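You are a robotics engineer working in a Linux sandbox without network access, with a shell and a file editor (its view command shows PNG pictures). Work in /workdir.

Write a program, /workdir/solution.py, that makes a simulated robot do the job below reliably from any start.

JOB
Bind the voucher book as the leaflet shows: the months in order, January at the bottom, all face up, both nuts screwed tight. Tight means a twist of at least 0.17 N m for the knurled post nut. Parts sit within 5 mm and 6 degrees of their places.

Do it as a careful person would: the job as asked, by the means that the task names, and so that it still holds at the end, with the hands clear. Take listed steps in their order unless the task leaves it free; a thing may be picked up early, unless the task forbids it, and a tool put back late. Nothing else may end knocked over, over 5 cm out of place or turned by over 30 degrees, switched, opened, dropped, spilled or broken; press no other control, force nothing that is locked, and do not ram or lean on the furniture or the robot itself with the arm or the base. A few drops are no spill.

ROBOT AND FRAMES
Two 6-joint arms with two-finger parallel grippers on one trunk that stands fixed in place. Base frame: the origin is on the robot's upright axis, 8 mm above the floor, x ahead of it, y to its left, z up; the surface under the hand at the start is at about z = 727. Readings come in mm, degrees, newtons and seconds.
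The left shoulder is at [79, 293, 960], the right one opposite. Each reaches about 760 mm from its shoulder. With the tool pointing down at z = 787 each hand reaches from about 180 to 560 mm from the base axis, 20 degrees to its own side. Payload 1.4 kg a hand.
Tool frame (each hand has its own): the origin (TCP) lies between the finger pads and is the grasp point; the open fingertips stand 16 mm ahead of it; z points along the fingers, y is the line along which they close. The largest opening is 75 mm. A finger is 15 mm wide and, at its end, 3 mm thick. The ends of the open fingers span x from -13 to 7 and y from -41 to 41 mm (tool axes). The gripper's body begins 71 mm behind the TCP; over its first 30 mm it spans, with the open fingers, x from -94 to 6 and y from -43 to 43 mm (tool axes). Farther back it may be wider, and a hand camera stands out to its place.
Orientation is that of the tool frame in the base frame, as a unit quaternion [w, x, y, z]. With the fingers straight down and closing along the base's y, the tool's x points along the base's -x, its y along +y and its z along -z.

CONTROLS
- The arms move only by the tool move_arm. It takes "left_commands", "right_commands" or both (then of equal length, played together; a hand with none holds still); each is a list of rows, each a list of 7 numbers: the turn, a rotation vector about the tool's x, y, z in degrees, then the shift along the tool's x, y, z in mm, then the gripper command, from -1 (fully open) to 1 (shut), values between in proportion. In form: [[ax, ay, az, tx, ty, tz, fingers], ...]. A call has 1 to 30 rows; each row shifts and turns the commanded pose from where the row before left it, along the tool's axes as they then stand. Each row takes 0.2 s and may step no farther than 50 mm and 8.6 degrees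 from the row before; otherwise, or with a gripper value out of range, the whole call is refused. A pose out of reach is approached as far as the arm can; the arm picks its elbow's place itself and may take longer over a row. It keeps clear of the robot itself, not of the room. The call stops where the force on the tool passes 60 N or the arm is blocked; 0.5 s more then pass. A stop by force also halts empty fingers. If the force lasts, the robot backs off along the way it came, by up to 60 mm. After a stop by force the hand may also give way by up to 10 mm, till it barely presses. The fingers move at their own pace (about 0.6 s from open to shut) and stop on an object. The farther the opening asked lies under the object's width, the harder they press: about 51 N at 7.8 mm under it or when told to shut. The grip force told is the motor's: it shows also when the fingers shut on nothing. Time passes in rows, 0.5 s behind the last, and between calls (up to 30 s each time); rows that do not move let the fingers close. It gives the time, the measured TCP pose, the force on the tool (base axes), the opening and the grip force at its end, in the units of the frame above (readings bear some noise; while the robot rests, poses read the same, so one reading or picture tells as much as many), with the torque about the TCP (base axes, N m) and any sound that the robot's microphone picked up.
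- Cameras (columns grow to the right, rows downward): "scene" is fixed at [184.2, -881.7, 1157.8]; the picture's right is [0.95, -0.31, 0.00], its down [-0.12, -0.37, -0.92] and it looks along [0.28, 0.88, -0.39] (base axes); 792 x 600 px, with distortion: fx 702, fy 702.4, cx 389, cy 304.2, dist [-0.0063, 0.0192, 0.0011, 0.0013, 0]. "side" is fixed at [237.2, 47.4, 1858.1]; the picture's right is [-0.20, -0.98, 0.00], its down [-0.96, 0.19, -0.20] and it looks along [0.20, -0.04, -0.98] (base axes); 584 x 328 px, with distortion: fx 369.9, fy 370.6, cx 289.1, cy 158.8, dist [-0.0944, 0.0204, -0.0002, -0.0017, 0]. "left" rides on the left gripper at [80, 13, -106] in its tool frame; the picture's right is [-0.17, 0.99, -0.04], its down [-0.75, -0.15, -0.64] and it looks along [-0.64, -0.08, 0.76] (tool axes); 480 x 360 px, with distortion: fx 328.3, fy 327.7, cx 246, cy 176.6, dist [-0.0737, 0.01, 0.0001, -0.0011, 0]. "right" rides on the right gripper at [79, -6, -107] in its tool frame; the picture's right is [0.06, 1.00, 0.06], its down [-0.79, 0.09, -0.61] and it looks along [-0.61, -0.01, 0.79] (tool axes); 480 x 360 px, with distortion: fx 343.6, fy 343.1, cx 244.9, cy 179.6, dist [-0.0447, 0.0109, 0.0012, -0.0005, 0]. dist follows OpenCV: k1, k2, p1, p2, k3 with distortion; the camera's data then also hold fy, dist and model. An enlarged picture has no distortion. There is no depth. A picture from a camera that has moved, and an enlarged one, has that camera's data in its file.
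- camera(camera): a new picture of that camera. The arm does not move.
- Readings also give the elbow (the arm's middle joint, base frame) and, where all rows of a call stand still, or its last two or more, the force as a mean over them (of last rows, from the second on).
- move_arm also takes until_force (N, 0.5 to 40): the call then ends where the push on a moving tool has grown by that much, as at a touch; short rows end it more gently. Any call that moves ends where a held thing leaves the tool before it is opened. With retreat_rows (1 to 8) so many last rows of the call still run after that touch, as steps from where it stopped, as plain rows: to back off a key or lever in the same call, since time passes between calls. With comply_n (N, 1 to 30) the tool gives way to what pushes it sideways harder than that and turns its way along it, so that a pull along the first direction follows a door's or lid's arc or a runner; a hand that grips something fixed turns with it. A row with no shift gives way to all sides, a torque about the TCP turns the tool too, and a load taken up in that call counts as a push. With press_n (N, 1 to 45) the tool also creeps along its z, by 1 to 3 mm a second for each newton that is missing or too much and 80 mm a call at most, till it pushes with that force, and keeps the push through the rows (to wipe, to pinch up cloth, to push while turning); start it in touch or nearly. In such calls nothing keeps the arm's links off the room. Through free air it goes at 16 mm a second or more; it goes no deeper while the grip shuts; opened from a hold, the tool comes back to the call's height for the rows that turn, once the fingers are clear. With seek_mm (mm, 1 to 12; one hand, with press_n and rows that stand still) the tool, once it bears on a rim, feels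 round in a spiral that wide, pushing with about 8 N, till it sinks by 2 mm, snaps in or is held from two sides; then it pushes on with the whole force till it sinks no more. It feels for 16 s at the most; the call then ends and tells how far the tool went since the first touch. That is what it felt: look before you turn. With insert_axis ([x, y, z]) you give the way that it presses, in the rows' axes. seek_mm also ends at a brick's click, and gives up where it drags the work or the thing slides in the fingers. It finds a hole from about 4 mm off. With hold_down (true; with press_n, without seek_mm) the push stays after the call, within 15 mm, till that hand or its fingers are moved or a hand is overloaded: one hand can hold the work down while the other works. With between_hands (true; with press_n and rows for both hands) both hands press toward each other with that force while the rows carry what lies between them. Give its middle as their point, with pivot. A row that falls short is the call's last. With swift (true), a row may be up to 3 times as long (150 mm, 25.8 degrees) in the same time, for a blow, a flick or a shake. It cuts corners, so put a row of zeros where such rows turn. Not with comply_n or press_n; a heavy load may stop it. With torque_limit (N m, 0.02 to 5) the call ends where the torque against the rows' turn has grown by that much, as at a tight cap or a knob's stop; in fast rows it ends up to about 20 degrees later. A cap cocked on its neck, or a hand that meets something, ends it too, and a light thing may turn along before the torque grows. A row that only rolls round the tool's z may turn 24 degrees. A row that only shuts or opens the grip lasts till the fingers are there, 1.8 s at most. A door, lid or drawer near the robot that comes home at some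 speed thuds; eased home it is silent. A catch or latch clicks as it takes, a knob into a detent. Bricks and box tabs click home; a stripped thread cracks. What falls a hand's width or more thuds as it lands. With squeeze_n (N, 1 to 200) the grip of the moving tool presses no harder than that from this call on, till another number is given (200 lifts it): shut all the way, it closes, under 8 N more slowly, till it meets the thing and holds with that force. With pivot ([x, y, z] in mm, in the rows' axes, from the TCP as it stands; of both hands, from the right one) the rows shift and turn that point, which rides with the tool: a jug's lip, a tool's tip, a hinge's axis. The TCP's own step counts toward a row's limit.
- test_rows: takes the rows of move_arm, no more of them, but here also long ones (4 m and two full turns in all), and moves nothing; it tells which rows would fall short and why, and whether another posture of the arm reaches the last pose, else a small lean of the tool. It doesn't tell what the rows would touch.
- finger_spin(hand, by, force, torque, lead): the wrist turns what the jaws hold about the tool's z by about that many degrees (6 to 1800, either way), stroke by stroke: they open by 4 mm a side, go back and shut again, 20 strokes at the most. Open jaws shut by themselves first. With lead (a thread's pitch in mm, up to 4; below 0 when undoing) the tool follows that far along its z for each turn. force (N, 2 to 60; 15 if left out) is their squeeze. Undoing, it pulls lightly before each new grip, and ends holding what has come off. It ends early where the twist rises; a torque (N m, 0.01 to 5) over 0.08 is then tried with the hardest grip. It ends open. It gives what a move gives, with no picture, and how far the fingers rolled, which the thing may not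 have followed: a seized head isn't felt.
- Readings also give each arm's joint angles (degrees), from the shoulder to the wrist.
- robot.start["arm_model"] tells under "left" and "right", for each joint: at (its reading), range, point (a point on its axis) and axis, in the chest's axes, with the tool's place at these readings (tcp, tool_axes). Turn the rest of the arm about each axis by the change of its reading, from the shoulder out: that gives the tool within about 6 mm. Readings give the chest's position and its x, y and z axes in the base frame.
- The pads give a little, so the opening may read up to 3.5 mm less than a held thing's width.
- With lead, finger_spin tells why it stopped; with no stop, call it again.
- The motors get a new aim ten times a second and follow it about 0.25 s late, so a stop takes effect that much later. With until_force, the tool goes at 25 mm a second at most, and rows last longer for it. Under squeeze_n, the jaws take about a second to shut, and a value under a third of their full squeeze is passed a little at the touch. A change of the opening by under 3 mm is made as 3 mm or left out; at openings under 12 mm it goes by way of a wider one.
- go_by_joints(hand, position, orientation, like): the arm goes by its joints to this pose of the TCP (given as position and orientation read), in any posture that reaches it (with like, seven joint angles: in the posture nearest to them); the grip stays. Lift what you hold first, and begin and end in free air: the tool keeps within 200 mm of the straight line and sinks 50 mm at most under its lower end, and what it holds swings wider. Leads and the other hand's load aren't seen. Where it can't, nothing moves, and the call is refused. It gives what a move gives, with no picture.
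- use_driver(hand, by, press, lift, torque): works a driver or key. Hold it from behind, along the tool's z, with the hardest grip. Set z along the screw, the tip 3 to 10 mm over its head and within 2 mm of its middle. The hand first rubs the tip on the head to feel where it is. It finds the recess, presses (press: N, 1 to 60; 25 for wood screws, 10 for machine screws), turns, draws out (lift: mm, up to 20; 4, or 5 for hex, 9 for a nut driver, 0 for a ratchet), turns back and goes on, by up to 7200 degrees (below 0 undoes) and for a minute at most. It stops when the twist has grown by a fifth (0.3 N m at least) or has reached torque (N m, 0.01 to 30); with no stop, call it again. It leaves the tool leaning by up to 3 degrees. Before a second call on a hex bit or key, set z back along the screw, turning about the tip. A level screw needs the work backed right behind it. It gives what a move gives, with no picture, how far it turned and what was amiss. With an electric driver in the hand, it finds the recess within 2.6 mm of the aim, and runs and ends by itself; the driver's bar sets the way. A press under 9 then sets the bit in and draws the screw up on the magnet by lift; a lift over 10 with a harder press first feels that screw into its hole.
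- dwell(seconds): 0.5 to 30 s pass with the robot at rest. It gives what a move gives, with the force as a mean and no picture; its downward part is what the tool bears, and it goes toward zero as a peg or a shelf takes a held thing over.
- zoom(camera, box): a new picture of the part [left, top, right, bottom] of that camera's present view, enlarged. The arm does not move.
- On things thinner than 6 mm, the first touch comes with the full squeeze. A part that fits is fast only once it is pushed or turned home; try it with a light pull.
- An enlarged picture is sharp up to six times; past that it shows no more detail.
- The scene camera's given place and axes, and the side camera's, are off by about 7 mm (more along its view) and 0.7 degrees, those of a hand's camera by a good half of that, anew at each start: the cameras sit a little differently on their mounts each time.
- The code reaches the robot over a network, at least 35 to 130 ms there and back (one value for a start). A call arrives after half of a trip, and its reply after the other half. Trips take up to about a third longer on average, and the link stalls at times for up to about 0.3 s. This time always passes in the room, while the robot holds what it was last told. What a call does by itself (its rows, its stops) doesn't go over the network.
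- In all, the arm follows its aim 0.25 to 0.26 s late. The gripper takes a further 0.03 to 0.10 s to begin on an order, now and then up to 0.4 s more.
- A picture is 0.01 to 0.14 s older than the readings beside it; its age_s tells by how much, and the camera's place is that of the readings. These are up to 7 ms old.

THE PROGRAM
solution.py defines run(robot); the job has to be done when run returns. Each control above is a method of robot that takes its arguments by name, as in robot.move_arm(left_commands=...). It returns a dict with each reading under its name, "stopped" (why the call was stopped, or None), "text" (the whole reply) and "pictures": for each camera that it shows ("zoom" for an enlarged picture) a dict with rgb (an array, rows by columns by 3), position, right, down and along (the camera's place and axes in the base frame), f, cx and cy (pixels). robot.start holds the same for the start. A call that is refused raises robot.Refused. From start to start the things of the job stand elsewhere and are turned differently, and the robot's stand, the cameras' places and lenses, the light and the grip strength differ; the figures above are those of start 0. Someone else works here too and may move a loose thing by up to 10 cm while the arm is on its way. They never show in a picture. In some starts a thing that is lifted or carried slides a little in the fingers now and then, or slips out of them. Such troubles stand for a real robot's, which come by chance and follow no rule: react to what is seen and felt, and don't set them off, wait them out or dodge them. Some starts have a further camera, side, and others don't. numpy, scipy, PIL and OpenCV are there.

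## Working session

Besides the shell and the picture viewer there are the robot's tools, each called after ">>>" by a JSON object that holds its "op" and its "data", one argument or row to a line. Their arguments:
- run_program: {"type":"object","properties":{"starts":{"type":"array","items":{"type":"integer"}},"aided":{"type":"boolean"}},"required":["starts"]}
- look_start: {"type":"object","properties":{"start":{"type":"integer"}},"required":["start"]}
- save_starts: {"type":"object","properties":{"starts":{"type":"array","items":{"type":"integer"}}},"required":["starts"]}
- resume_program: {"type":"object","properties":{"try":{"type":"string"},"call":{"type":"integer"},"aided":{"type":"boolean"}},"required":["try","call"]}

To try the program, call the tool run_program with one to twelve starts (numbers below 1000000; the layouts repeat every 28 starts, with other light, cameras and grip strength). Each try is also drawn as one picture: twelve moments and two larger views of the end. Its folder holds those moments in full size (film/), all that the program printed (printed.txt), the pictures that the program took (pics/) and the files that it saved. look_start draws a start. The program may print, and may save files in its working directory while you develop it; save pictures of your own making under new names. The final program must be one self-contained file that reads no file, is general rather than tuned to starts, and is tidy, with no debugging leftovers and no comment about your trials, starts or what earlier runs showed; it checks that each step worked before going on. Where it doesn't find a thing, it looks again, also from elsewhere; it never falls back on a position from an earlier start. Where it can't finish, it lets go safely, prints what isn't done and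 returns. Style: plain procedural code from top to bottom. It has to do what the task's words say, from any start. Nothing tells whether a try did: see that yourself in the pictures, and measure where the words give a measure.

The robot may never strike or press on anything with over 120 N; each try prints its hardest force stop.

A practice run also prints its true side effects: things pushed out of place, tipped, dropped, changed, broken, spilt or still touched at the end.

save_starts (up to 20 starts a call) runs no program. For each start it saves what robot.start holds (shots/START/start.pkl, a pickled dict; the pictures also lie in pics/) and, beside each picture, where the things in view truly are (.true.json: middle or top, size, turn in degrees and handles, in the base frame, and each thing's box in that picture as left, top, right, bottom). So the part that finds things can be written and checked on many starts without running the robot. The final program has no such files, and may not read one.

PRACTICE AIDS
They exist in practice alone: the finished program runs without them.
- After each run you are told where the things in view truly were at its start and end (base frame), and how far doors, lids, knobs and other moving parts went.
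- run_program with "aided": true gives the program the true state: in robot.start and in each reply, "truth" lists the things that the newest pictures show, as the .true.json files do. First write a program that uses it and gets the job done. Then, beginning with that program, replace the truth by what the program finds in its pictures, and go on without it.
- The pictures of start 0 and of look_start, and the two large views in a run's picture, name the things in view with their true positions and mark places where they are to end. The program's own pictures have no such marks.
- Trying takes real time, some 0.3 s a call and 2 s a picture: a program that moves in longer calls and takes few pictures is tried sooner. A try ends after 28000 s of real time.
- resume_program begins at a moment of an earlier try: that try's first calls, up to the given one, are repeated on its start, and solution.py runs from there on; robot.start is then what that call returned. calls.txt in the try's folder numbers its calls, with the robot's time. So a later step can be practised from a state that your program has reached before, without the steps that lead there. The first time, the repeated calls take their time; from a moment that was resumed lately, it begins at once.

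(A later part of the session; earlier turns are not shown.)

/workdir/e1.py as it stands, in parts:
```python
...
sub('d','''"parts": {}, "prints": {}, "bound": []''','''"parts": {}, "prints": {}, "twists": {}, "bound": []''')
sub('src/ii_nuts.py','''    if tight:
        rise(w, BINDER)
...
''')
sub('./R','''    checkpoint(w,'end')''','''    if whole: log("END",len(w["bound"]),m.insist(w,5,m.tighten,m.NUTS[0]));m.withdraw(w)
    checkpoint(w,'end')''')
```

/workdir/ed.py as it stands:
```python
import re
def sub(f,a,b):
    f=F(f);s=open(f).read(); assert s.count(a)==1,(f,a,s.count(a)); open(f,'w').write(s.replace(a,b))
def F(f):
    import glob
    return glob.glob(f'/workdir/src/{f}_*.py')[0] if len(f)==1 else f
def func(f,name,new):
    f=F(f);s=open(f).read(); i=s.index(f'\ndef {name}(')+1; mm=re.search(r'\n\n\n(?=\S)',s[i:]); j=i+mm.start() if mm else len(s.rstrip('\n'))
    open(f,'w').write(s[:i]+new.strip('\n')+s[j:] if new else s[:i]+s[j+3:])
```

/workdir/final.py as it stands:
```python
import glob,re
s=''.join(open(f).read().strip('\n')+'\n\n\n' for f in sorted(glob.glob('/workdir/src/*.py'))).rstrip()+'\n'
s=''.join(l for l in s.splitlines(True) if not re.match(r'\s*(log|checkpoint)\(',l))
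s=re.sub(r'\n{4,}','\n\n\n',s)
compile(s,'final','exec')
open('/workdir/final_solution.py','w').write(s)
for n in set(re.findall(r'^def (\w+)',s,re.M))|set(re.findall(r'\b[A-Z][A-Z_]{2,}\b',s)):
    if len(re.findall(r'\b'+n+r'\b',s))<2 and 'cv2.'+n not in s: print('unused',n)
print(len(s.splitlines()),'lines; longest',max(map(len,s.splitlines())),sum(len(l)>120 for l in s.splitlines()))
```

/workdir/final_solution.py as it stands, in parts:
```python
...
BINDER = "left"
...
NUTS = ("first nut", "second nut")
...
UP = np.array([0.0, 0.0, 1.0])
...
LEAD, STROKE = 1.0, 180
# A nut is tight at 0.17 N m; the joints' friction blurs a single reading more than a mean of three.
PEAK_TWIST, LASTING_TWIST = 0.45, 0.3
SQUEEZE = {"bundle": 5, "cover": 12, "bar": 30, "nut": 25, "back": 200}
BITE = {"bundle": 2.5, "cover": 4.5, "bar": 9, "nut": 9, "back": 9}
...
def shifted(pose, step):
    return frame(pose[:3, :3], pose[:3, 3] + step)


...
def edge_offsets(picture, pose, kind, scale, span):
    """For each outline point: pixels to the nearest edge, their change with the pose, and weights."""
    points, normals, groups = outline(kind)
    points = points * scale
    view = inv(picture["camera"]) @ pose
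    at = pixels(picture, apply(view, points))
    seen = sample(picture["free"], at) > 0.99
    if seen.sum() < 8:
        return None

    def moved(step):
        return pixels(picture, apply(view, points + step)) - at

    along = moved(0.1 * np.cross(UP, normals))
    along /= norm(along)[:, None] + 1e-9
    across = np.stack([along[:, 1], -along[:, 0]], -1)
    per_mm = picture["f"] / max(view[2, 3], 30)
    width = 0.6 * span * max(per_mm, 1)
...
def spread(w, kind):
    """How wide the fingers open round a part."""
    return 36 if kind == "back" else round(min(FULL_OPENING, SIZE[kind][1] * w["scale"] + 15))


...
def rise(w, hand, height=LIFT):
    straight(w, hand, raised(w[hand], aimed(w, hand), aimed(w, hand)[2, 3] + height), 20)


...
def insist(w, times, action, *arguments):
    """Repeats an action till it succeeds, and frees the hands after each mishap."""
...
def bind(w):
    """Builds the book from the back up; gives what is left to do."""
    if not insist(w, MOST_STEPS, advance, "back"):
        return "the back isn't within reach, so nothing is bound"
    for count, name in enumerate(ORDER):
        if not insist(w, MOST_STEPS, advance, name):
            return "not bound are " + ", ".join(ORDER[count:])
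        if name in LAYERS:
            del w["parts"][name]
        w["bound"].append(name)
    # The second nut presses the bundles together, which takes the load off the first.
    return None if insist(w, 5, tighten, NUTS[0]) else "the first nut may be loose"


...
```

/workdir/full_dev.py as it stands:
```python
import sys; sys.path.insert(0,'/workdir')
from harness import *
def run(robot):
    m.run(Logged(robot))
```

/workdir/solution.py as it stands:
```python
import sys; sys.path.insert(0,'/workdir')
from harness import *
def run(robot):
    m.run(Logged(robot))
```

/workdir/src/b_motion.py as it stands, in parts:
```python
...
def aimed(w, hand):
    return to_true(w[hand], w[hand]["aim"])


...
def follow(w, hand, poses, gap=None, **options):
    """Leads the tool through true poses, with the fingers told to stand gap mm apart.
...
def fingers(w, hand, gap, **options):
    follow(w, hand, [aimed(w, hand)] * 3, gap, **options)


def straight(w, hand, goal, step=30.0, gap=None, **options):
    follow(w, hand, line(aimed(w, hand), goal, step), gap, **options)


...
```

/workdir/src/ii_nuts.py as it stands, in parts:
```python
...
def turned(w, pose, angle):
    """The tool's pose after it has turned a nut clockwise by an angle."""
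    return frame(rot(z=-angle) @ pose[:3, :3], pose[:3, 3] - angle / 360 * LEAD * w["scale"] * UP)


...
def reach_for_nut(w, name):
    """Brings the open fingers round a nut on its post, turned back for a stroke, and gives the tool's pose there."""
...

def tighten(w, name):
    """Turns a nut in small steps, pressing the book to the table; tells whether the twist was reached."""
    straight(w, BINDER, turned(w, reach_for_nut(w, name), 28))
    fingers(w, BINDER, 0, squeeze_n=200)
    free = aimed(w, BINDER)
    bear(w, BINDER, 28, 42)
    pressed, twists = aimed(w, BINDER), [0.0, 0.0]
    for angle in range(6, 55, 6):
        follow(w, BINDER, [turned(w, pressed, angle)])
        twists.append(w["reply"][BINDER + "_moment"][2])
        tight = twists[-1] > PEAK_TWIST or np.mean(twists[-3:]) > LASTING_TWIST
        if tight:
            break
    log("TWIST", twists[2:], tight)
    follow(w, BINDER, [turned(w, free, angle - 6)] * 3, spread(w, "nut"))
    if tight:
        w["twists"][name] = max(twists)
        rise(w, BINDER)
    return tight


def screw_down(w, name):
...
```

```bash
cd /workdir && python - <<'E'
from ed import *
func('src/ii_nuts.py','tighten','''
def tighten(w, name):
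    """Turns a nut in small steps, pressing the book to the table; tells whether the twist was reached."""
    straight(w, BINDER, shifted(turned(w, reach_for_nut(w, name), 28), 2 * UP))
    fingers(w, BINDER, 0, squeeze_n=200)
    # Pressed any harder, the fingers would slide down the nut onto the bar.
    free, pressed, twists = aimed(w, BINDER), shifted(aimed(w, BINDER), -12 * UP), []
    straight(w, BINDER, pressed, 4)
    for angle in range(6, 55, 6):
        follow(w, BINDER, [turned(w, pressed, angle)])
        twists.append(w["reply"][BINDER + "_moment"][2])
        tight = any(sum(twists[-count:]) / count > least for count, least in TIGHT_TWISTS.items())
        if tight:
            break
    log("TWIST", twists, tight)
    follow(w, BINDER, [turned(w, free, angle - 6)] * 3, spread(w, "nut"))
    if tight:
        w["twists"][name] = max(twists)
        rise(w, BINDER)
    return tight
''')
sub('a','''# A nut is tight at 0.17 N m; the joints' friction blurs a single reading more than a mean of three.
PEAK_TWIST, LASTING_TWIST = 0.45, 0.3
''','''# A nut is tight at 0.17 N m. The joints' friction blurs the twist less, the more readings it is a mean of.
TIGHT_TWISTS = {1: 0.45, 3: 0.31, 6: 0.26}
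''')
sub('j','''    # The second nut presses the bundles together, which takes the load off the first.
    return None if insist(w, 5, tighten, NUTS[0]) else "the first nut may be loose"
''','''    return None
''')
sub('./R',''',m.insist(w,5,m.tighten,m.NUTS[0]))''',')')
E
python final.py; grep -A4 "^TWIST" runs/053_start31/log.txt | cut -c1-150; grep -B22 -m1 "^TWIST" runs/053_start31/log.txt | head -12 | cut -c1-330
```

```text
unused run
1956 lines; longest 144 34
TWIST [0.11, 0.31, 0.4, 0.52] True
  #856 t=1337.8 move_arm l n=3  p=[317.9, 38.8, 861.0] F=[1.03, -0.92, -0.67] M=[-0.01, 0.05, -0.04] gap=38.8 grip=0.1  
  #857 t=1338.8 move_arm l n=2  p=[317.2, 37.8, 893.1] F=[0.1, 0.0, -1.8] M=[-0.05, 0.01, -0.02] gap=38.8 grip=0.2  
CK 857 ('second nut',) 2511
  #858 t=1341.2 move_arm l n=9  p=[297.6, 41.5, 906.0] F=[3.0, -0.7, -0.8] M=[0.04, -0.01, 0.0] gap=74.8 grip=0.0  
--
TWIST [0.13, 0.27, 0.25, 0.27, 0.41] True
  #954 t=1472.7 move_arm l n=3  p=[272.3, -26.8, 863.7] F=[0.44, -0.75, -0.7] M=[-0.02, 0.04, 0.01] gap=38.8 grip=0.2  
  #955 t=1473.7 move_arm l n=2  p=[273.5, -27.5, 896.1] F=[1.4, -1.4, -1.2] M=[-0.05, -0.02, 0.01] gap=38.8 grip=0.1  
CK 955 ('first nut',) 3187
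  #956 t=1476.5 move_arm l n=11  p=[295.2, 41.3, 905.6] F=[3.8, -0.9, -0.2] M=[0.04, 0.01, -0.06] gap=74.5 grip=0.0  
--
TWIST [0.27, 0.27, 0.41] True
  #974 t=1490.6 move_arm l n=3  p=[318.6, 35.7, 860.1] F=[1.87, -1.91, -0.35] M=[-0.03, 0.05, 0.0] gap=38.8 grip=0.0  
  #975 t=1491.5 move_arm l n=2  p=[318.2, 35.5, 893.0] F=[-0.6, 0.3, -0.9] M=[-0.05, 0.03, -0.05] gap=38.8 grip=0.0  
CK 975 () 3319
  #976 t=1492.3 move_arm l n=1  p=[318.0, 36.7, 903.3] F=[-0.2, 0.1, -0.6] M=[-0.03, 0.0, 0.0] gap=38.8 grip=0.0  
  #837 t=1319.2 move_arm l n=11 {'swift': True, 'squeeze_n': 25, 'torque_limit': 0.12} p=[316.7, 43.7, 857.8] F=[2.2, -2.1, 0.8] M=[-0.06, -0.12, 0.03] gap=23.1 grip=24.7  
  #838 t=1322.0 move_arm l n=10 {'swift': True} p=[320.2, 40.2, 862.4] F=[3.2, -2.2, 0.2] M=[0.0, 0.01, -0.06] gap=39.1 grip=0.1  
  #839 camera {'camera': 'left'}
  #840 zoom {'camera': 'left', 'box': [189, 126, 309, 216]}
NUT 0.95 [ 0.33  0.1  -0.26] [-0.98 -1.84  2.78]
GAP -1.4
  #841 t=1325.0 move_arm l n=11 {'swift': True, 'squeeze_n': 25, 'torque_limit': 0.12} p=[314.1, 42.1, 858.3] F=[-3.1, 3.6, 1.0] M=[-0.01, 0.08, -0.04] gap=23.1 grip=21.5 stopped in row 9 (left hand): the torque grew by the amount asked; the commanded pose is now the measured one 
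  #842 t=1326.9 move_arm l n=6 {'swift': True} p=[322.2, 38.7, 864.0] F=[-1.1, 0.2, -0.9] M=[-0.03, -0.01, -0.02] gap=39.1 grip=0.1  
  #843 camera {'camera': 'left'}
  #844 zoom {'camera': 'left', 'box': [199, 121, 319, 211]}
NUT 0.93 [-2.21  2.8  -0.49] [-1.05  4.08  5.43]
  #845 t=1328.4 move_arm l n=4  p=[320.6, 39.6, 865.0] F=[-0.2, 0.5, -0.5] M=[0.01, -0.04, 0.01] gap=39.1 grip=0.0  
```

```bash
cd /workdir && cp -r src bak/src_054 && cp full_dev.py solution.py && sed -n '800,806p' runs/053_start31/calls.txt | cut -c1-300
```

```text
800 1257.4 s zoom
801 1261.0 s move_arm
802 1263.8 s move_arm
803 1263.8 s camera
804 1263.9 s zoom
805 1267.4 s move_arm
806 1270.3 s move_arm
```

>>> {"op": "run_program", "data": {
  "starts": [29,59,60,62,63,66,67,68,69,71,73,75]
}}

```text
start 29: the simulator could not run this start; take another

start 59: the program ran to its end; ended at 1493 s after 946 calls; force stops 0; side effects: none; picture: runs/054_start59/film.png
truly, at the start (base frame, mm): voucher book back middle [466.0, 157.0, 789.0], turned -87.0 degrees; january receipt bundle middle [553.0, -8.0, 732.0], turned -65.0 degrees; february receipt bundle middle [525.0, 536.0, 732.0], turned -76.0 degrees; march receipt bundle middle [427.0, -203.0, 732.0], turned -92.0 degrees; april receipt bundle middle [395.0, 336.0, 732.0], turned -78.0 degrees; may receipt bundle middle [739.0, -163.0, 732.0], turned -62.0 degrees; june receipt bundle middle [289.0, 509.0, 732.0], turned -62.0 degrees; july receipt bundle middle [406.0, 1.0, 732.0], turned -75.0 degrees; august receipt bundle middle [534.0, 357.0, 732.0], turned -90.0 degrees; september receipt bundle middle [259.0, 232.0, 732.0], turned -63.0 degrees; october receipt bundle middle [573.0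, -225.0, 732.0], turned -109.0 degrees; november receipt bundle middle [386.0, 540.0, 732.0], turned -82.0 degrees; december receipt bundle middle [655.0, 20.0, 732.0], turned -88.0 degrees; voucher book cover middle [564.0, 187.0, 742.0], turned 78.0 degrees; clamp bar middle [624.0, 171.0, 744.0], turned -102.0 degrees; knurled post nut middle [399.0, 148.0, 735.0], turned -66.0 degrees
truly, at the end (base frame, mm): voucher book back middle [306.0, -7.0, 789.0], turned -121.0 degrees; january receipt bundle middle [305.0, -6.0, 739.0], turned -120.0 degrees; february receipt bundle middle [308.0, -4.0, 747.0], turned -120.0 degrees; march receipt bundle middle [308.0, -7.0, 755.0], turned -121.0 degrees; april receipt bundle middle [305.0, -6.0, 763.0], turned -121.0 degrees; may receipt bundle middle [307.0, -5.0, 770.0], turned -121.0 degrees; june receipt bundle middle [307.0, -7.0, 778.0], turned -121.0 degrees; july receipt bundle middle [305.0, -4.0, 786.0], turned -121.0 degrees; august receipt bundle middle [308.0, -4.0, 794.0], turned -121.0 degrees; september receipt bundle middle [308.0, -7.0, 801.0], turned -121.0 degrees; october receipt bundle middle [305.0, -4.0, 809.0], turned -122.0 degrees; november receipt bundle middle [307.0, -5.0, 817.0], turned -121.0 degrees; december receipt bundle middle [308.0, -6.0, 825.0], turned -121.0 degrees; voucher book cover middle [306.0, -5.0, 831.0], turned -121.0 degrees; clamp bar middle [322.0, -14.0, 836.0], turned -121.0 degrees; knurled post nut middle [302.0, -47.0, 847.0], turned 80.0 degrees
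The book is bound; the first nut took 0.42 N m and the second nut took 0.48 N m

start 60: the program ran to its end; ended at 1257 s after 782 calls; force stops 0; side effects: none; picture: runs/054_start60/film.png
truly, at the start (base frame, mm): voucher book back middle [481.0, 113.0, 799.0], turned -87.0 degrees; january receipt bundle middle [549.0, -80.0, 746.0], turned -85.0 degrees; february receipt bundle middle [705.0, 427.0, 746.0], turned -109.0 degrees; march receipt bundle middle [355.0, -225.0, 746.0], turned -52.0 degrees; april receipt bundle middle [517.0, 306.0, 746.0], turned -85.0 degrees; may receipt bundle middle [667.0, -248.0, 746.0], turned -87.0 degrees; june receipt bundle middle [368.0, 431.0, 746.0], turned -82.0 degrees; july receipt bundle middle [463.0, -100.0, 746.0], turned -76.0 degrees; august receipt bundle middle [609.0, 296.0, 746.0], turned -82.0 degrees; september receipt bundle middle [401.0, 282.0, 746.0], turned -85.0 degrees; october receipt bundle middle [553.0, -268.0, 746.0], turned -102.0 degrees; november receipt bundle middle [473.0, 478.0, 746.0], turned -87.0 degrees; december receipt bundle middle [649.0, -86.0, 746.0], turned -73.0 degrees; voucher book cover middle [604.0, 118.0, 756.0], turned -90.0 degrees; clamp bar middle [646.0, 166.0, 758.0], turned -79.0 degrees; knurled post nut middle [390.0, 95.0, 748.0], turned -108.0 degrees
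truly, at the end (base frame, mm): voucher book back middle [304.0, 184.0, 799.0], turned -103.0 degrees; january receipt bundle middle [306.0, 186.0, 752.0], turned -103.0 degrees; february receipt bundle middle [307.0, 186.0, 760.0], turned -103.0 degrees; march receipt bundle middle [308.0, 182.0, 767.0], turned -104.0 degrees; april receipt bundle middle [306.0, 186.0, 774.0], turned -103.0 degrees; may receipt bundle middle [308.0, 186.0, 782.0], turned -103.0 degrees; june receipt bundle middle [306.0, 182.0, 789.0], turned -104.0 degrees; july receipt bundle middle [305.0, 185.0, 797.0], turned -104.0 degrees; august receipt bundle middle [306.0, 185.0, 804.0], turned -103.0 degrees; september receipt bundle middle [307.0, 182.0, 811.0], turned -103.0 degrees; october receipt bundle middle [305.0, 185.0, 819.0], turned -103.0 degrees; november receipt bundle middle [308.0, 184.0, 826.0], turned -103.0 degrees; december receipt bundle middle [307.0, 183.0, 834.0], turned -103.0 degrees; voucher book cover middle [604.0, 118.0, 756.0], turned -90.0 degrees; clamp bar middle [646.0, 166.0, 758.0], turned -79.0 degrees; knurled post nut middle [438.0, 366.0, 748.0], turned -78.0 degrees
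Not done: not bound are cover, bar, first nut, second nut. Last mishap: there is no way to get at cover.

start 62: the program ran to its end; ended at 1809 s after 1076 calls; force stops 0; side effects: none; picture: runs/054_start62/film.png
truly, at the start (base frame, mm): voucher book back middle [500.0, -22.0, 799.0], turned -89.0 degrees; january receipt bundle middle [527.0, -197.0, 739.0], turned -97.0 degrees; february receipt bundle middle [793.0, 213.0, 739.0], turned -130.0 degrees; march receipt bundle middle [295.0, -359.0, 739.0], turned -73.0 degrees; april receipt bundle middle [565.0, 158.0, 739.0], turned -97.0 degrees; may receipt bundle middle [536.0, -427.0, 739.0], turned -102.0 degrees; june receipt bundle middle [441.0, 349.0, 739.0], turned -87.0 degrees; july receipt bundle middle [347.0, -181.0, 739.0], turned -94.0 degrees; august receipt bundle middle [667.0, 170.0, 739.0], turned -97.0 degrees; september receipt bundle middle [423.0, 175.0, 739.0], turned -99.0 degrees; october receipt bundle middle [423.0, -394.0, 739.0], turned -114.0 degrees; november receipt bundle middle [668.0, 340.0, 739.0], turned -89.0 degrees; december receipt bundle middle [617.0, -222.0, 739.0], turned -90.0 degrees; voucher book cover middle [639.0, -16.0, 748.0], turned -107.0 degrees; clamp bar middle [704.0, -38.0, 750.0], turned -110.0 degrees; knurled post nut middle [419.0, 52.0, 742.0], turned -91.0 degrees
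truly, at the end (base frame, mm): voucher book back middle [337.0, 231.0, 799.0], turned -108.0 degrees; january receipt bundle middle [342.0, 233.0, 747.0], turned -108.0 degrees; february receipt bundle middle [341.0, 231.0, 755.0], turned -108.0 degrees; march receipt bundle middle [340.0, 230.0, 763.0], turned -108.0 degrees; april receipt bundle middle [341.0, 234.0, 771.0], turned -108.0 degrees; may receipt bundle middle [341.0, 232.0, 780.0], turned -108.0 degrees; june receipt bundle middle [340.0, 229.0, 788.0], turned -108.0 degrees; july receipt bundle middle [341.0, 233.0, 796.0], turned -108.0 degrees; august receipt bundle middle [341.0, 232.0, 805.0], turned -108.0 degrees; september receipt bundle middle [340.0, 230.0, 813.0], turned -108.0 degrees; october receipt bundle middle [341.0, 233.0, 821.0], turned -108.0 degrees; november receipt bundle middle [340.0, 231.0, 829.0], turned -108.0 degrees; december receipt bundle middle [339.0, 229.0, 838.0], turned -108.0 degrees; voucher book cover middle [338.0, 234.0, 844.0], turned -108.0 degrees; clamp bar middle [356.0, 229.0, 850.0], turned -108.0 degrees; knurled post nut middle [369.0, 267.0, 862.0], turned 21.0 degrees
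The book is bound; the first nut took 0.53 N m and the second nut took 0.50 N m

start 63: the program ran to its end; ended at 1596 s after 982 calls; force stops 0; side effects: none; picture: runs/054_start63/film.png
truly, at the start (base frame, mm): voucher book back middle [535.0, 57.0, 791.0], turned -82.0 degrees; january receipt bundle middle [569.0, -100.0, 734.0], turned -85.0 degrees; february receipt bundle middle [709.0, 413.0, 734.0], turned -69.0 degrees; march receipt bundle middle [420.0, -309.0, 734.0], turned -111.0 degrees; april receipt bundle middle [536.0, 267.0, 734.0], turned -83.0 degrees; may receipt bundle middle [682.0, -269.0, 734.0], turned -57.0 degrees; june receipt bundle middle [379.0, 456.0, 734.0], turned -62.0 degrees; july receipt bundle middle [427.0, -116.0, 734.0], turned -73.0 degrees; august receipt bundle middle [623.0, 295.0, 734.0], turned -83.0 degrees; september receipt bundle middle [399.0, 272.0, 734.0], turned -93.0 degrees; october receipt bundle middle [577.0, -302.0, 734.0], turned -81.0 degrees; november receipt bundle middle [536.0, 465.0, 734.0], turned -91.0 degrees; december receipt bundle middle [681.0, -89.0, 734.0], turned -84.0 degrees; voucher book cover middle [632.0, 103.0, 744.0], turned 90.0 degrees; clamp bar middle [709.0, 85.0, 740.0], turned 99.0 degrees; knurled post nut middle [397.0, 13.0, 737.0], turned -75.0 degrees
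truly, at the end (base frame, mm): voucher book back middle [292.0, 110.0, 791.0], turned -121.0 degrees; january receipt bundle middle [293.0, 112.0, 741.0], turned -121.0 degrees; february receipt bundle middle [295.0, 112.0, 749.0], turned -121.0 degrees; march receipt bundle middle [295.0, 109.0, 757.0], turned -120.0 degrees; april receipt bundle middle [293.0, 111.0, 765.0], turned -121.0 degrees; may receipt bundle middle [295.0, 112.0, 772.0], turned -121.0 degrees; june receipt bundle middle [295.0, 109.0, 780.0], turned -121.0 degrees; july receipt bundle middle [293.0, 112.0, 788.0], turned -120.0 degrees; august receipt bundle middle [295.0, 112.0, 796.0], turned -120.0 degrees; september receipt bundle middle [294.0, 110.0, 804.0], turned -120.0 degrees; october receipt bundle middle [292.0, 112.0, 812.0], turned -120.0 degrees; november receipt bundle middle [294.0, 112.0, 819.0], turned -120.0 degrees; december receipt bundle middle [295.0, 110.0, 827.0], turned -120.0 degrees; voucher book cover middle [293.0, 113.0, 833.0], turned -121.0 degrees; clamp bar middle [309.0, 104.0, 839.0], turned 59.0 degrees; knurled post nut middle [289.0, 70.0, 850.0], turned 23.0 degrees
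The book is bound; the first nut took 0.55 N m and the second nut took 0.61 N m

start 66: the program ran to its end; ended at 854 s after 499 calls; force stops 0; side effects: none; picture: runs/054_start66/film.png
truly, at the start (base frame, mm): voucher book back middle [511.0, 96.0, 790.0], turned -88.0 degrees; january receipt bundle middle [552.0, -118.0, 732.0], turned -83.0 degrees; february receipt bundle middle [673.0, 467.0, 732.0], turned -106.0 degrees; march receipt bundle middle [386.0, -296.0, 732.0], turned -60.0 degrees; april receipt bundle middle [522.0, 298.0, 732.0], turned -92.0 degrees; may receipt bundle middle [697.0, -277.0, 732.0], turned -93.0 degrees; june receipt bundle middle [399.0, 451.0, 732.0], turned -85.0 degrees; july receipt bundle middle [417.0, -112.0, 732.0], turned -63.0 degrees; august receipt bundle middle [642.0, 262.0, 732.0], turned -92.0 degrees; september receipt bundle middle [381.0, 181.0, 732.0], turned -54.0 degrees; october receipt bundle middle [571.0, -324.0, 732.0], turned -118.0 degrees; november receipt bundle middle [550.0, 473.0, 732.0], turned -105.0 degrees; december receipt bundle middle [657.0, -86.0, 732.0], turned -69.0 degrees; voucher book cover middle [610.0, 90.0, 741.0], turned 91.0 degrees; clamp bar middle [676.0, 85.0, 743.0], turned 77.0 degrees; knurled post nut middle [380.0, 88.0, 735.0], turned -111.0 degrees
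truly, at the end (base frame, mm): voucher book back middle [339.0, 334.0, 790.0], turned -74.0 degrees; january receipt bundle middle [335.0, 333.0, 739.0], turned -75.0 degrees; february receipt bundle middle [673.0, 467.0, 732.0], turned -106.0 degrees; march receipt bundle middle [386.0, -296.0, 732.0], turned -60.0 degrees; april receipt bundle middle [522.0, 298.0, 732.0], turned -92.0 degrees; may receipt bundle middle [697.0, -277.0, 732.0], turned -93.0 degrees; june receipt bundle middle [399.0, 451.0, 732.0], turned -85.0 degrees; july receipt bundle middle [417.0, -112.0, 732.0], turned -63.0 degrees; august receipt bundle middle [642.0, 262.0, 732.0], turned -92.0 degrees; september receipt bundle middle [381.0, 181.0, 732.0], turned -54.0 degrees; october receipt bundle middle [571.0, -324.0, 732.0], turned -118.0 degrees; november receipt bundle middle [550.0, 473.0, 732.0], turned -105.0 degrees; december receipt bundle middle [657.0, -86.0, 732.0], turned -69.0 degrees; voucher book cover middle [610.0, 90.0, 741.0], turned 91.0 degrees; clamp bar middle [676.0, 85.0, 743.0], turned 77.0 degrees; knurled post nut middle [380.0, 88.0, 735.0], turned -111.0 degrees
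Not done: not bound are February, March, April, May, June, July, August, September, October, November, December, cover, bar, first nut, second nut. Last mishap: February wasn't where it had been.

start 67: the program ran to its end; ended at 1604 s after 978 calls; force stops 0; side effects: none; picture: runs/054_start67/film.png
truly, at the start (base frame, mm): voucher book back middle [519.0, 93.0, 798.0], turned -83.0 degrees; january receipt bundle middle [544.0, -119.0, 740.0], turned -91.0 degrees; february receipt bundle middle [642.0, 425.0, 740.0], turned -84.0 degrees; march receipt bundle middle [395.0, -323.0, 740.0], turned -91.0 degrees; april receipt bundle middle [501.0, 277.0, 740.0], turned -113.0 degrees; may receipt bundle middle [686.0, -285.0, 740.0], turned -86.0 degrees; june receipt bundle middle [334.0, 418.0, 740.0], turned -122.0 degrees; july receipt bundle middle [371.0, -107.0, 740.0], turned -73.0 degrees; august receipt bundle middle [633.0, 264.0, 740.0], turned -92.0 degrees; september receipt bundle middle [312.0, 151.0, 740.0], turned -92.0 degrees; october receipt bundle middle [568.0, -315.0, 740.0], turned -97.0 degrees; november receipt bundle middle [526.0, 439.0, 740.0], turned -91.0 degrees; december receipt bundle middle [649.0, -121.0, 740.0], turned -74.0 degrees; voucher book cover middle [635.0, 85.0, 750.0], turned 83.0 degrees; clamp bar middle [693.0, 78.0, 752.0], turned 82.0 degrees; knurled post nut middle [361.0, 19.0, 743.0], turned -129.0 degrees
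truly, at the end (base frame, mm): voucher book back middle [400.0, 299.0, 798.0], turned -127.0 degrees; january receipt bundle middle [402.0, 300.0, 747.0], turned -127.0 degrees; february receipt bundle middle [404.0, 300.0, 755.0], turned -127.0 degrees; march receipt bundle middle [403.0, 298.0, 763.0], turned -127.0 degrees; april receipt bundle middle [401.0, 300.0, 771.0], turned -127.0 degrees; may receipt bundle middle [403.0, 301.0, 779.0], turned -127.0 degrees; june receipt bundle middle [403.0, 298.0, 787.0], turned -127.0 degrees; july receipt bundle middle [401.0, 300.0, 795.0], turned -127.0 degrees; august receipt bundle middle [402.0, 301.0, 803.0], turned -127.0 degrees; september receipt bundle middle [403.0, 299.0, 811.0], turned -127.0 degrees; october receipt bundle middle [401.0, 300.0, 819.0], turned -127.0 degrees; november receipt bundle middle [402.0, 300.0, 827.0], turned -127.0 degrees; december receipt bundle middle [402.0, 298.0, 835.0], turned -127.0 degrees; voucher book cover middle [402.0, 301.0, 841.0], turned -126.0 degrees; clamp bar middle [416.0, 290.0, 847.0], turned 53.0 degrees; knurled post nut middle [392.0, 258.0, 858.0], turned -165.0 degrees
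The book is bound; the first nut took 0.76 N m and the second nut took 0.62 N m

start 68: the program ran to its end; ended at 1559 s after 971 calls; force stops 0; side effects: none; picture: runs/054_start68/film.png
truly, at the start (base frame, mm): voucher book back middle [511.0, 22.0, 793.0], turned -95.0 degrees; january receipt bundle middle [539.0, -162.0, 731.0], turned -92.0 degrees; february receipt bundle middle [721.0, 389.0, 731.0], turned -75.0 degrees; march receipt bundle middle [415.0, -332.0, 731.0], turned -94.0 degrees; april receipt bundle middle [561.0, 212.0, 731.0], turned -93.0 degrees; may receipt bundle middle [692.0, -352.0, 731.0], turned -92.0 degrees; june receipt bundle middle [357.0, 276.0, 731.0], turned -125.0 degrees; july receipt bundle middle [419.0, -154.0, 731.0], turned -93.0 degrees; august receipt bundle middle [665.0, 219.0, 731.0], turned -102.0 degrees; september receipt bundle middle [471.0, 218.0, 731.0], turned -93.0 degrees; october receipt bundle middle [531.0, -332.0, 731.0], turned -95.0 degrees; november receipt bundle middle [533.0, 410.0, 731.0], turned -88.0 degrees; december receipt bundle middle [630.0, -168.0, 731.0], turned -92.0 degrees; voucher book cover middle [624.0, 30.0, 740.0], turned -79.0 degrees; clamp bar middle [686.0, 42.0, 742.0], turned -77.0 degrees; knurled post nut middle [386.0, 90.0, 734.0], turned -103.0 degrees
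truly, at the end (base frame, mm): voucher book back middle [294.0, 95.0, 793.0], turned -120.0 degrees; january receipt bundle middle [297.0, 96.0, 738.0], turned -121.0 degrees; february receipt bundle middle [298.0, 94.0, 747.0], turned -120.0 degrees; march receipt bundle middle [298.0, 92.0, 756.0], turned -121.0 degrees; april receipt bundle middle [296.0, 95.0, 764.0], turned -121.0 degrees; may receipt bundle middle [298.0, 96.0, 773.0], turned -121.0 degrees; june receipt bundle middle [298.0, 91.0, 782.0], turned -120.0 degrees; july receipt bundle middle [297.0, 95.0, 790.0], turned -120.0 degrees; august receipt bundle middle [299.0, 95.0, 799.0], turned -120.0 degrees; september receipt bundle middle [298.0, 92.0, 807.0], turned -120.0 degrees; october receipt bundle middle [297.0, 95.0, 816.0], turned -120.0 degrees; november receipt bundle middle [298.0, 96.0, 825.0], turned -121.0 degrees; december receipt bundle middle [298.0, 91.0, 833.0], turned -120.0 degrees; voucher book cover middle [296.0, 97.0, 840.0], turned -120.0 degrees; clamp bar middle [312.0, 88.0, 846.0], turned -120.0 degrees; knurled post nut middle [334.0, 125.0, 858.0], turned 164.0 degrees
The book is bound; the first nut took 0.48 N m and the second nut took 0.54 N m

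start 69: the program ran to its end; ended at 1499 s after 897 calls; force stops 0; side effects: none; picture: runs/054_start69/film.png
truly, at the start (base frame, mm): voucher book back middle [500.0, 39.0, 789.0], turned -99.0 degrees; january receipt bundle middle [538.0, -156.0, 729.0], turned -91.0 degrees; february receipt bundle middle [679.0, 405.0, 729.0], turned -81.0 degrees; march receipt bundle middle [384.0, -332.0, 729.0], turned -82.0 degrees; april receipt bundle middle [554.0, 206.0, 729.0], turned -97.0 degrees; may receipt bundle middle [662.0, -354.0, 729.0], turned -115.0 degrees; june receipt bundle middle [457.0, 394.0, 729.0], turned -106.0 degrees; july receipt bundle middle [386.0, -123.0, 729.0], turned -85.0 degrees; august receipt bundle middle [665.0, 213.0, 729.0], turned -90.0 degrees; september receipt bundle middle [450.0, 224.0, 729.0], turned -94.0 degrees; october receipt bundle middle [541.0, -361.0, 729.0], turned -109.0 degrees; november receipt bundle middle [572.0, 424.0, 729.0], turned -95.0 degrees; december receipt bundle middle [639.0, -165.0, 729.0], turned -103.0 degrees; voucher book cover middle [629.0, 31.0, 739.0], turned 72.0 degrees; clamp bar middle [698.0, 22.0, 741.0], turned -98.0 degrees; knurled post nut middle [439.0, 107.0, 732.0], turned -80.0 degrees
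truly, at the end (base frame, mm): voucher book back middle [338.0, 239.0, 789.0], turned -101.0 degrees; january receipt bundle middle [343.0, 242.0, 736.0], turned -101.0 degrees; february receipt bundle middle [342.0, 240.0, 745.0], turned -101.0 degrees; march receipt bundle middle [341.0, 238.0, 753.0], turned -102.0 degrees; april receipt bundle middle [342.0, 241.0, 761.0], turned -102.0 degrees; may receipt bundle middle [340.0, 240.0, 770.0], turned -102.0 degrees; june receipt bundle middle [341.0, 238.0, 778.0], turned -101.0 degrees; july receipt bundle middle [342.0, 241.0, 786.0], turned -101.0 degrees; august receipt bundle middle [341.0, 239.0, 794.0], turned -101.0 degrees; september receipt bundle middle [341.0, 239.0, 803.0], turned -102.0 degrees; october receipt bundle middle [342.0, 242.0, 811.0], turned -102.0 degrees; november receipt bundle middle [340.0, 241.0, 819.0], turned -102.0 degrees; december receipt bundle middle [340.0, 240.0, 828.0], turned -102.0 degrees; voucher book cover middle [340.0, 242.0, 834.0], turned -101.0 degrees; clamp bar middle [357.0, 239.0, 840.0], turned -101.0 degrees; knurled post nut middle [349.0, 198.0, 851.0], turned 67.0 degrees
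The book is bound; the first nut took 0.75 N m and the second nut took 0.52 N m

start 71: the program ran to its end; ended at 1445 s after 931 calls; force stops 0; side effects: none; picture: runs/054_start71/film.png
truly, at the start (base frame, mm): voucher book back middle [487.0, 206.0, 804.0], turned -84.0 degrees; january receipt bundle middle [560.0, 6.0, 746.0], turned -78.0 degrees; february receipt bundle middle [558.0, 583.0, 746.0], turned -75.0 degrees; march receipt bundle middle [453.0, -187.0, 746.0], turned -112.0 degrees; april receipt bundle middle [437.0, 371.0, 746.0], turned -72.0 degrees; may receipt bundle middle [749.0, -106.0, 746.0], turned -82.0 degrees; june receipt bundle middle [284.0, 515.0, 746.0], turned -64.0 degrees; july receipt bundle middle [390.0, 52.0, 746.0], turned -108.0 degrees; august receipt bundle middle [579.0, 391.0, 746.0], turned -93.0 degrees; september receipt bundle middle [296.0, 283.0, 746.0], turned -68.0 degrees; october receipt bundle middle [604.0, -157.0, 746.0], turned -80.0 degrees; november receipt bundle middle [428.0, 552.0, 746.0], turned -71.0 degrees; december receipt bundle middle [644.0, 40.0, 746.0], turned -80.0 degrees; voucher book cover middle [594.0, 229.0, 756.0], turned 99.0 degrees; clamp bar middle [657.0, 239.0, 758.0], turned -81.0 degrees; knurled post nut middle [384.0, 227.0, 749.0], turned -55.0 degrees
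truly, at the end (base frame, mm): voucher book back middle [292.0, 64.0, 804.0], turned -108.0 degrees; january receipt bundle middle [294.0, 64.0, 753.0], turned -108.0 degrees; february receipt bundle middle [295.0, 65.0, 761.0], turned -108.0 degrees; march receipt bundle middle [296.0, 63.0, 769.0], turned -108.0 degrees; april receipt bundle middle [294.0, 66.0, 777.0], turned -108.0 degrees; may receipt bundle middle [295.0, 65.0, 785.0], turned -107.0 degrees; june receipt bundle middle [296.0, 63.0, 793.0], turned -107.0 degrees; july receipt bundle middle [294.0, 65.0, 801.0], turned -107.0 degrees; august receipt bundle middle [295.0, 66.0, 809.0], turned -108.0 degrees; september receipt bundle middle [296.0, 63.0, 817.0], turned -108.0 degrees; october receipt bundle middle [294.0, 66.0, 825.0], turned -108.0 degrees; november receipt bundle middle [296.0, 66.0, 833.0], turned -108.0 degrees; december receipt bundle middle [296.0, 63.0, 841.0], turned -108.0 degrees; voucher book cover middle [294.0, 67.0, 847.0], turned -108.0 degrees; clamp bar middle [311.0, 62.0, 853.0], turned -107.0 degrees; knurled post nut middle [298.0, 23.0, 864.0], turned 11.0 degrees
The book is bound; the first nut took 1.12 N m and the second nut took 0.98 N m

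start 73: the program ran to its end; ended at 1575 s after 900 calls; force stops 0; side effects: none; picture: runs/054_start73/film.png
truly, at the start (base frame, mm): voucher book back middle [510.0, -82.0, 810.0], turned -113.0 degrees; january receipt bundle middle [501.0, -268.0, 749.0], turned -105.0 degrees; february receipt bundle middle [737.0, 259.0, 749.0], turned -106.0 degrees; march receipt bundle middle [262.0, -251.0, 749.0], turned -124.0 degrees; april receipt bundle middle [533.0, 110.0, 749.0], turned -115.0 degrees; may receipt bundle middle [571.0, -492.0, 749.0], turned -113.0 degrees; june receipt bundle middle [505.0, 300.0, 749.0], turned -104.0 degrees; july receipt bundle middle [376.0, -254.0, 749.0], turned -107.0 degrees; august receipt bundle middle [647.0, 82.0, 749.0], turned -84.0 degrees; september receipt bundle middle [363.0, 54.0, 749.0], turned -82.0 degrees; october receipt bundle middle [383.0, -463.0, 749.0], turned -106.0 degrees; november receipt bundle middle [597.0, 276.0, 749.0], turned -101.0 degrees; december receipt bundle middle [607.0, -288.0, 749.0], turned -110.0 degrees; voucher book cover middle [602.0, -90.0, 758.0], turned -111.0 degrees; clamp bar middle [667.0, -117.0, 760.0], turned -111.0 degrees; knurled post nut middle [371.0, -55.0, 752.0], turned -61.0 degrees
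truly, at the end (base frame, mm): voucher book back middle [348.0, 240.0, 810.0], turned -76.0 degrees; january receipt bundle middle [343.0, 237.0, 756.0], turned -76.0 degrees; february receipt bundle middle [344.0, 242.0, 765.0], turned -76.0 degrees; march receipt bundle middle [346.0, 240.0, 773.0], turned -76.0 degrees; april receipt bundle middle [343.0, 239.0, 782.0], turned -76.0 degrees; may receipt bundle middle [344.0, 241.0, 790.0], turned -76.0 degrees; june receipt bundle middle [345.0, 241.0, 798.0], turned -76.0 degrees; july receipt bundle middle [343.0, 238.0, 807.0], turned -75.0 degrees; august receipt bundle middle [344.0, 241.0, 815.0], turned -75.0 degrees; september receipt bundle middle [346.0, 241.0, 824.0], turned -75.0 degrees; october receipt bundle middle [344.0, 238.0, 832.0], turned -75.0 degrees; november receipt bundle middle [345.0, 240.0, 841.0], turned -75.0 degrees; december receipt bundle middle [346.0, 241.0, 849.0], turned -75.0 degrees; voucher book cover middle [347.0, 242.0, 856.0], turned -75.0 degrees; clamp bar middle [365.0, 247.0, 862.0], turned -76.0 degrees; knurled post nut middle [376.0, 206.0, 873.0], turned -33.0 degrees
The book is bound; the first nut took 0.76 N m and the second nut took 0.63 N m

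start 75: the program ran to its end; ended at 1612 s after 994 calls; force stops 0; side effects: none; picture: runs/054_start75/film.png
truly, at the start (base frame, mm): voucher book back middle [503.0, -109.0, 785.0], turned -105.0 degrees; january receipt bundle middle [483.0, -288.0, 730.0], turned -105.0 degrees; february receipt bundle middle [774.0, 194.0, 730.0], turned -99.0 degrees; march receipt bundle middle [253.0, -404.0, 730.0], turned -89.0 degrees; april receipt bundle middle [504.0, 104.0, 730.0], turned -98.0 degrees; may receipt bundle middle [530.0, -468.0, 730.0], turned -120.0 degrees; june receipt bundle middle [416.0, 242.0, 730.0], turned -112.0 degrees; july receipt bundle middle [355.0, -252.0, 730.0], turned -87.0 degrees; august receipt bundle middle [673.0, 44.0, 730.0], turned -126.0 degrees; september receipt bundle middle [393.0, 45.0, 730.0], turned -102.0 degrees; october receipt bundle middle [424.0, -442.0, 730.0], turned -125.0 degrees; november receipt bundle middle [588.0, 243.0, 730.0], turned -132.0 degrees; december receipt bundle middle [582.0, -285.0, 730.0], turned -113.0 degrees; voucher book cover middle [611.0, -102.0, 739.0], turned -115.0 degrees; clamp bar middle [676.0, -130.0, 741.0], turned -112.0 degrees; knurled post nut middle [419.0, -76.0, 732.0], turned -68.0 degrees
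truly, at the end (base frame, mm): voucher book back middle [323.0, 285.0, 785.0], turned 180.0 degrees; january receipt bundle middle [323.0, 288.0, 736.0], turned 180.0 degrees; february receipt bundle middle [324.0, 288.0, 744.0], turned 179.0 degrees; march receipt bundle middle [325.0, 288.0, 752.0], turned 179.0 degrees; april receipt bundle middle [323.0, 289.0, 759.0], turned 179.0 degrees; may receipt bundle middle [324.0, 289.0, 767.0], turned 179.0 degrees; june receipt bundle middle [326.0, 288.0, 775.0], turned 179.0 degrees; july receipt bundle middle [322.0, 289.0, 782.0], turned 179.0 degrees; august receipt bundle middle [324.0, 289.0, 790.0], turned 179.0 degrees; september receipt bundle middle [325.0, 288.0, 797.0], turned 179.0 degrees; october receipt bundle middle [322.0, 288.0, 805.0], turned 180.0 degrees; november receipt bundle middle [324.0, 289.0, 813.0], turned 180.0 degrees; december receipt bundle middle [325.0, 288.0, 820.0], turned 179.0 degrees; voucher book cover middle [326.0, 285.0, 826.0], turned 179.0 degrees; clamp bar middle [324.0, 268.0, 832.0], turned 180.0 degrees; knurled post nut middle [287.0, 268.0, 842.0], turned -70.0 degrees
The book is bound; the first nut took 0.40 N m and the second nut took 0.31 N m
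```

```bash
cd /workdir; cat > B <<'E'
#!/bin/bash
for d in runs/$1; do echo $d $(grep ^CK $d/log.txt | tail -1 | awk '{print $NF}'); grep MISHAP $d/log.txt | sed 's/stopped.*hand): //' | cut -c8-50 | uniq -c | tr -s ' ' | tr '\n' ';'; echo; grep ^STEP $d/log.txt | cut -c6- | uniq -c | awk '$1>1{printf "%s:%s%s%s ", substr($2,1,3),$3=="nut"?$4:$3,substr($NF,1,1),($1>1?"x"$1:"")}'; echo; done
E
chmod +x B; ./B '054_start*'; ./T '054_start*'
```

```text
runs/054_start29 5760
 3 the held thing left the tool; the commanded; 1 November sits badly in the fingers;
Jan:bindlx2 Feb:pushlx4 Feb:bindlx2 Mar:carryrx3 May:pushrx3 Aug:pushlx2 Nov:bindlx2 bar:bindlx4 
runs/054_start59 3500
 3 the held thing left the tool; the commanded;
Aug:bindlx2 
runs/054_start60 1977
 1 July sits badly in the fingers; 24 there is no way to get at cover;
May:pushrx2 Jul:bindlx2 Dec:pushrx3 cov:looklx24 
runs/054_start62 6422

Feb:pushlx15 Aug:pushlx2 Dec:carryrx2 
runs/054_start63 4105
 1 the held thing left the tool; the commanded; 1 July slipped;
Feb:pushlx2 Mar:bindlx2 Aug:pushlx2 Dec:pushrx2 
runs/054_start66 1427
 26 February wasn't where it had been;

runs/054_start67 4683

Feb:pushlx2 Aug:pushlx2 
runs/054_start68 6198
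 1 the held thing left the tool; the commanded;
Feb:pushlx2 May:pushrx2 Aug:pushlx2 Oct:carryrx2 
runs/054_start69 5767
 1 the held thing left the tool; the commanded;
Feb:pushlx2 Mar:bindlx2 
runs/054_start71 4905
 2 the held thing left the tool; the commanded;
Feb:pushlx2 May:pushrx3 Jul:bindlx2 Oct:pushrx2 Nov:bindlx2 
runs/054_start73 3798

Feb:pushlx2 
runs/054_start75 6878
 1 the held thing left the tool; the commanded;
Feb:pushlx4 Feb:bindlx2 
054_start29
  g22.4 f52 3/21/-6 3/21/21 4/19/20 4/16/23 4/17/23 4/16/27 4/16/22 5/15/34 5/17/38
054_start59
  g22.9 f51 2/20/-7 2/19/9 2/17/11 2/17/31 3/18/25 4/16/42
  g22.9 f51 2/18/-1 3/16/14 3/16/13 3/16/48
054_start60
054_start62
  g24.3 f54 3/24/-1 3/24/18 3/23/18 3/23/22 3/24/53
  g24.7 f54 4/24/-1 3/25/20 3/23/50
054_start63
  g23.0 f58 3/25/6 3/26/18 3/24/15 2/25/55
  g23.0 f58 3/23/-4 2/25/12 2/24/40 3/23/61
054_start66
054_start67
  g23.7 f57 2/22/-4 2/21/17 2/21/76
  g23.7 f58 2/24/4 2/24/7 2/22/11 2/22/20 2/23/62
054_start68
  g25.8 f53 3/23/3 4/22/19 4/19/21 5/16/15 6/12/21 6/13/22 6/14/37 6/10/48
  g25.8 f54 2/23/5 2/20/22 2/22/25 3/20/17 4/16/4 5/14/16 5/15/26 5/12/54
054_start69
  g24.8 f53 3/26/0 3/25/17 3/25/21 3/25/75
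  g24.5 f54 3/27/-1 3/24/16 3/25/18 3/25/42 4/25/52
054_start71
  g23.5 f54 3/24/-1 3/25/18 2/24/21 3/23/24 2/25/112
  g24.0 f54 3/23/-8 2/22/20 2/21/98
054_start73
  g25.4 f53 3/25/-4 3/26/16 3/26/76
  g25.0 f53 3/23/-4 3/23/20 2/22/63
054_start75
  g22.8 f53 3/25/4 5/21/4 6/19/9 6/18/18 6/16/31 6/16/34 6/13/26 6/16/31 6/15/40
  g22.4 f53 6/26/10 6/24/20 7/20/13 8/18/10 8/12/19 8/13/28 8/12/31 8/11/31 8/8/27 8/11/30
```

```bash
cd /workdir && grep -v "^  #" runs/054_start66/log.txt | cut -c1-130 | sed -n '1,8p;25,75p'; cat P
```

```text
CK 0 ([],) 0
20 [730.7  100.11]
25 [727.78 100.29]
50 [728.1   99.78]
month costs [-0.54 -0.43 -0.32 -0.32 -0.26 -0.11 -0.29 -0.32 -0.18 -0.02 -0.04  0.58] 15
CK 72 ('back',) 569
SEEN back back 0.97 [ 0.   -0.   -0.24 -2.33 -0.01  0.13]
STEP back carry left
HELD 0.99 [ 0.52  0.91 -0.48 -0.02 -0.23 -0.31]
HELD 0.99 [-0.11 -0.11  0.   -0.04  0.    0.  ]
TIPS [0.8  3.36 0.8  2.4 ] [0.76 0.6 ] 80.9
OVER [-0.57 -0.53  2.65 -0.37 -0.47  2.98]
HELD 1.0 [-0.11  0.2  -0.04  0.03  0.03 -0.07]
DOWN [-0.28 -0.03 -4.76 -0.29 -0.04 -4.67]
HELD 0.87 [ 0.29 -0.24  0.04 -0.24 -0.04 -0.09]
DEEP [ -0.73  -0.15 -14.02  -0.9   -0.2  -13.6 ]
PRINT January 0.97 [-0.91  0.17 -0.3  -0.02 -1.3  -1.85]
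HEIGHTS [-2.03 -2.25]
CK 132 ('February',) 718
SEEN February bundle 0.99 [-0.22 -0.12 -0.02  0.91 -0.12  4.45]
SEEN February bundle 0.99 [-0.16 -0.11 -0.03  0.21  0.    0.24]
SEEN February bundle 0.98 [ 0.04 -0.06  0.02  0.02 -0.2   0.34]
MISHAP February wasn't where it had been
CK 146 ('February',) 745
SEEN February bundle 0.98 [-0.05 -0.02 -0.04  0.39  0.21 -0.38]
SEEN February bundle 1.0 [ 0.03  0.01  0.04 -0.27 -0.2  -0.14]
SEEN February bundle 1.0 [ 0.01  0.08  0.01 -0.32  0.2   0.43]
MISHAP February wasn't where it had been
CK 160 ('February',) 775
SEEN February bundle 0.98 [ 0.01 -0.04 -0.05 -0.03 -0.12  0.38]
SEEN February bundle 0.97 [-0.07 -0.06  0.06 -0.2  -0.08 -0.47]
SEEN February bundle 0.97 [ 0.05 -0.04 -0.08  0.37  0.24 -0.36]
MISHAP February wasn't where it had been
CK 174 ('February',) 804
SEEN February bundle 0.98 [-0.03  0.08  0.02 -0.15 -0.12  0.09]
SEEN February bundle 1.0 [ 0.01  0.    0.01 -0.05 -0.06  0.1 ]
SEEN February bundle 0.99 [ 0.03  0.04  0.07  0.34 -0.05  0.16]
MISHAP February wasn't where it had been
CK 188 ('February',) 831
SEEN February bundle 0.99 [-0.01 -0.05 -0.07  0.16  0.04  0.06]
SEEN February bundle 0.98 [-0.01 -0.02  0.01 -0.07  0.12 -0.16]
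SEEN February bundle 1.0 [ 0.01  0.03 -0.04 -0.15  0.02  0.07]
MISHAP February wasn't where it had been
CK 202 ('February',) 860
SEEN February bundle 0.98 [-0.04 -0.03  0.01  0.26  0.06 -0.09]
SEEN February bundle 1.0 [ 0.05 -0.04 -0.   -0.5  -0.41 -0.07]
SEEN February bundle 0.98 [-0.03  0.07  0.02  0.28  0.24 -0.35]
MISHAP February wasn't where it had been
CK 216 ('February',) 887
SEEN February bundle 0.97 [ 0.04 -0.02  0.02 -0.17 -0.18  0.52]
SEEN February bundle 0.97 [-0.01 -0.02 -0.03  0.34  0.19 -0.09]
SEEN February bundle 0.99 [ 0.01 -0.02  0.01  0.05  0.05  0.12]
MISHAP February wasn't where it had been
CK 230 ('February',) 914
SEEN February bundle 0.97 [-0.06  0.03 -0.01 -0.07 -0.1  -0.33]
SEEN February bundle 0.99 [ 0.07  0.08  0.02 -0.21  0.23  0.17]
SEEN February bundle 0.98 [-0.05 -0.1  -0.05  0.26 -0.11  0.07]
MISHAP February wasn't where it had been
CK 244 ('February',) 941
#!/usr/bin/env python
import sys; sys.path.insert(0,'/workdir')
import glob,pickle,cv2,os
from mont import mont
d=sorted(glob.glob('/workdir/runs/'+sys.argv[1]))[-1];ns=[]
for a in sys.argv[2].split(','):
    a=a.split('-');ns+=range(int(a[0]),int(a[-1])+1)
ims=[]
for n in ns:
    if os.path.exists(f'{d}/p/{n}.pkl'):
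        im=pickle.load(open(f'{d}/p/{n}.pkl','rb'))['rgb'].copy();cv2.putText(im,str(n),(5,25),0,.9,(255,0,0),2);ims.append(im)
mont(ims,'/workdir/v/a.jpg',int(sys.argv[3]) if len(sys.argv)>3 else 5,int(sys.argv[4]) if len(sys.argv)>4 else 300)
```

```bash
cd /workdir && sed -n '/^CK 132/,/^CK 146/p' runs/054_start66/log.txt | cut -c1-150; ./P 054_start66 132-146 3 480
```

```text
CK 132 ('February',) 718
  #133 t=253.7 move_arm l n=22  p=[644.5, 450.0, 788.7] F=[-5.0, -2.5, 0.9] M=[0.02, 0.0, 0.02] gap=74.8 grip=0.0  
  #134 camera {'camera': 'left'}
  #135 t=257.1 move_arm l n=6  p=[625.6, 429.3, 887.3] F=[5.7, 2.8, -1.1] M=[0.01, -0.03, -0.01] gap=74.8 grip=0.0  
  #136 camera {'camera': 'left'}
SEEN February bundle 0.99 [-0.22 -0.12 -0.02  0.91 -0.12  4.45]
  #137 t=260.1 move_arm l n=6  p=[643.3, 450.1, 792.8] F=[-6.6, -3.6, 1.9] M=[-0.01, -0.05, -0.01] gap=74.8 grip=0.1  
  #138 camera {'camera': 'left'}
  #139 t=263.8 move_arm l n=6  p=[625.4, 428.9, 893.6] F=[5.2, 2.0, -1.1] M=[-0.04, -0.07, 0.03] gap=74.8 grip=0.1  
  #140 camera {'camera': 'left'}
SEEN February bundle 0.99 [-0.16 -0.11 -0.03  0.21  0.    0.24]
  #141 t=266.6 move_arm l n=6  p=[640.0, 450.5, 792.8] F=[4.2, 1.5, -1.0] M=[-0.04, 0.0, -0.02] gap=74.8 grip=0.1  
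  #142 camera {'camera': 'left'}
  #143 t=270.5 move_arm l n=6  p=[624.5, 428.9, 893.0] F=[4.7, 2.9, -0.7] M=[0.01, -0.08, -0.03] gap=74.8 grip=0.1  
  #144 camera {'camera': 'left'}
SEEN February bundle 0.98 [ 0.04 -0.06  0.02  0.02 -0.2   0.34]
MISHAP February wasn't where it had been
  #145 t=272.1 move_arm l n=1  p=[624.1, 429.0, 892.9] F=[3.73, 1.86, -0.45] M=[-0.01, -0.06, 0.0] gap=74.8 grip=0.1  
  #146 t=272.9 move_arm r n=1  p=[280.8, -408.2, 958.5] F=[-0.41, 0.4, -0.69] M=[-0.01, 0.04, 0.02] gap=70.7 grip=0.0  
CK 146 ('February',) 745
```

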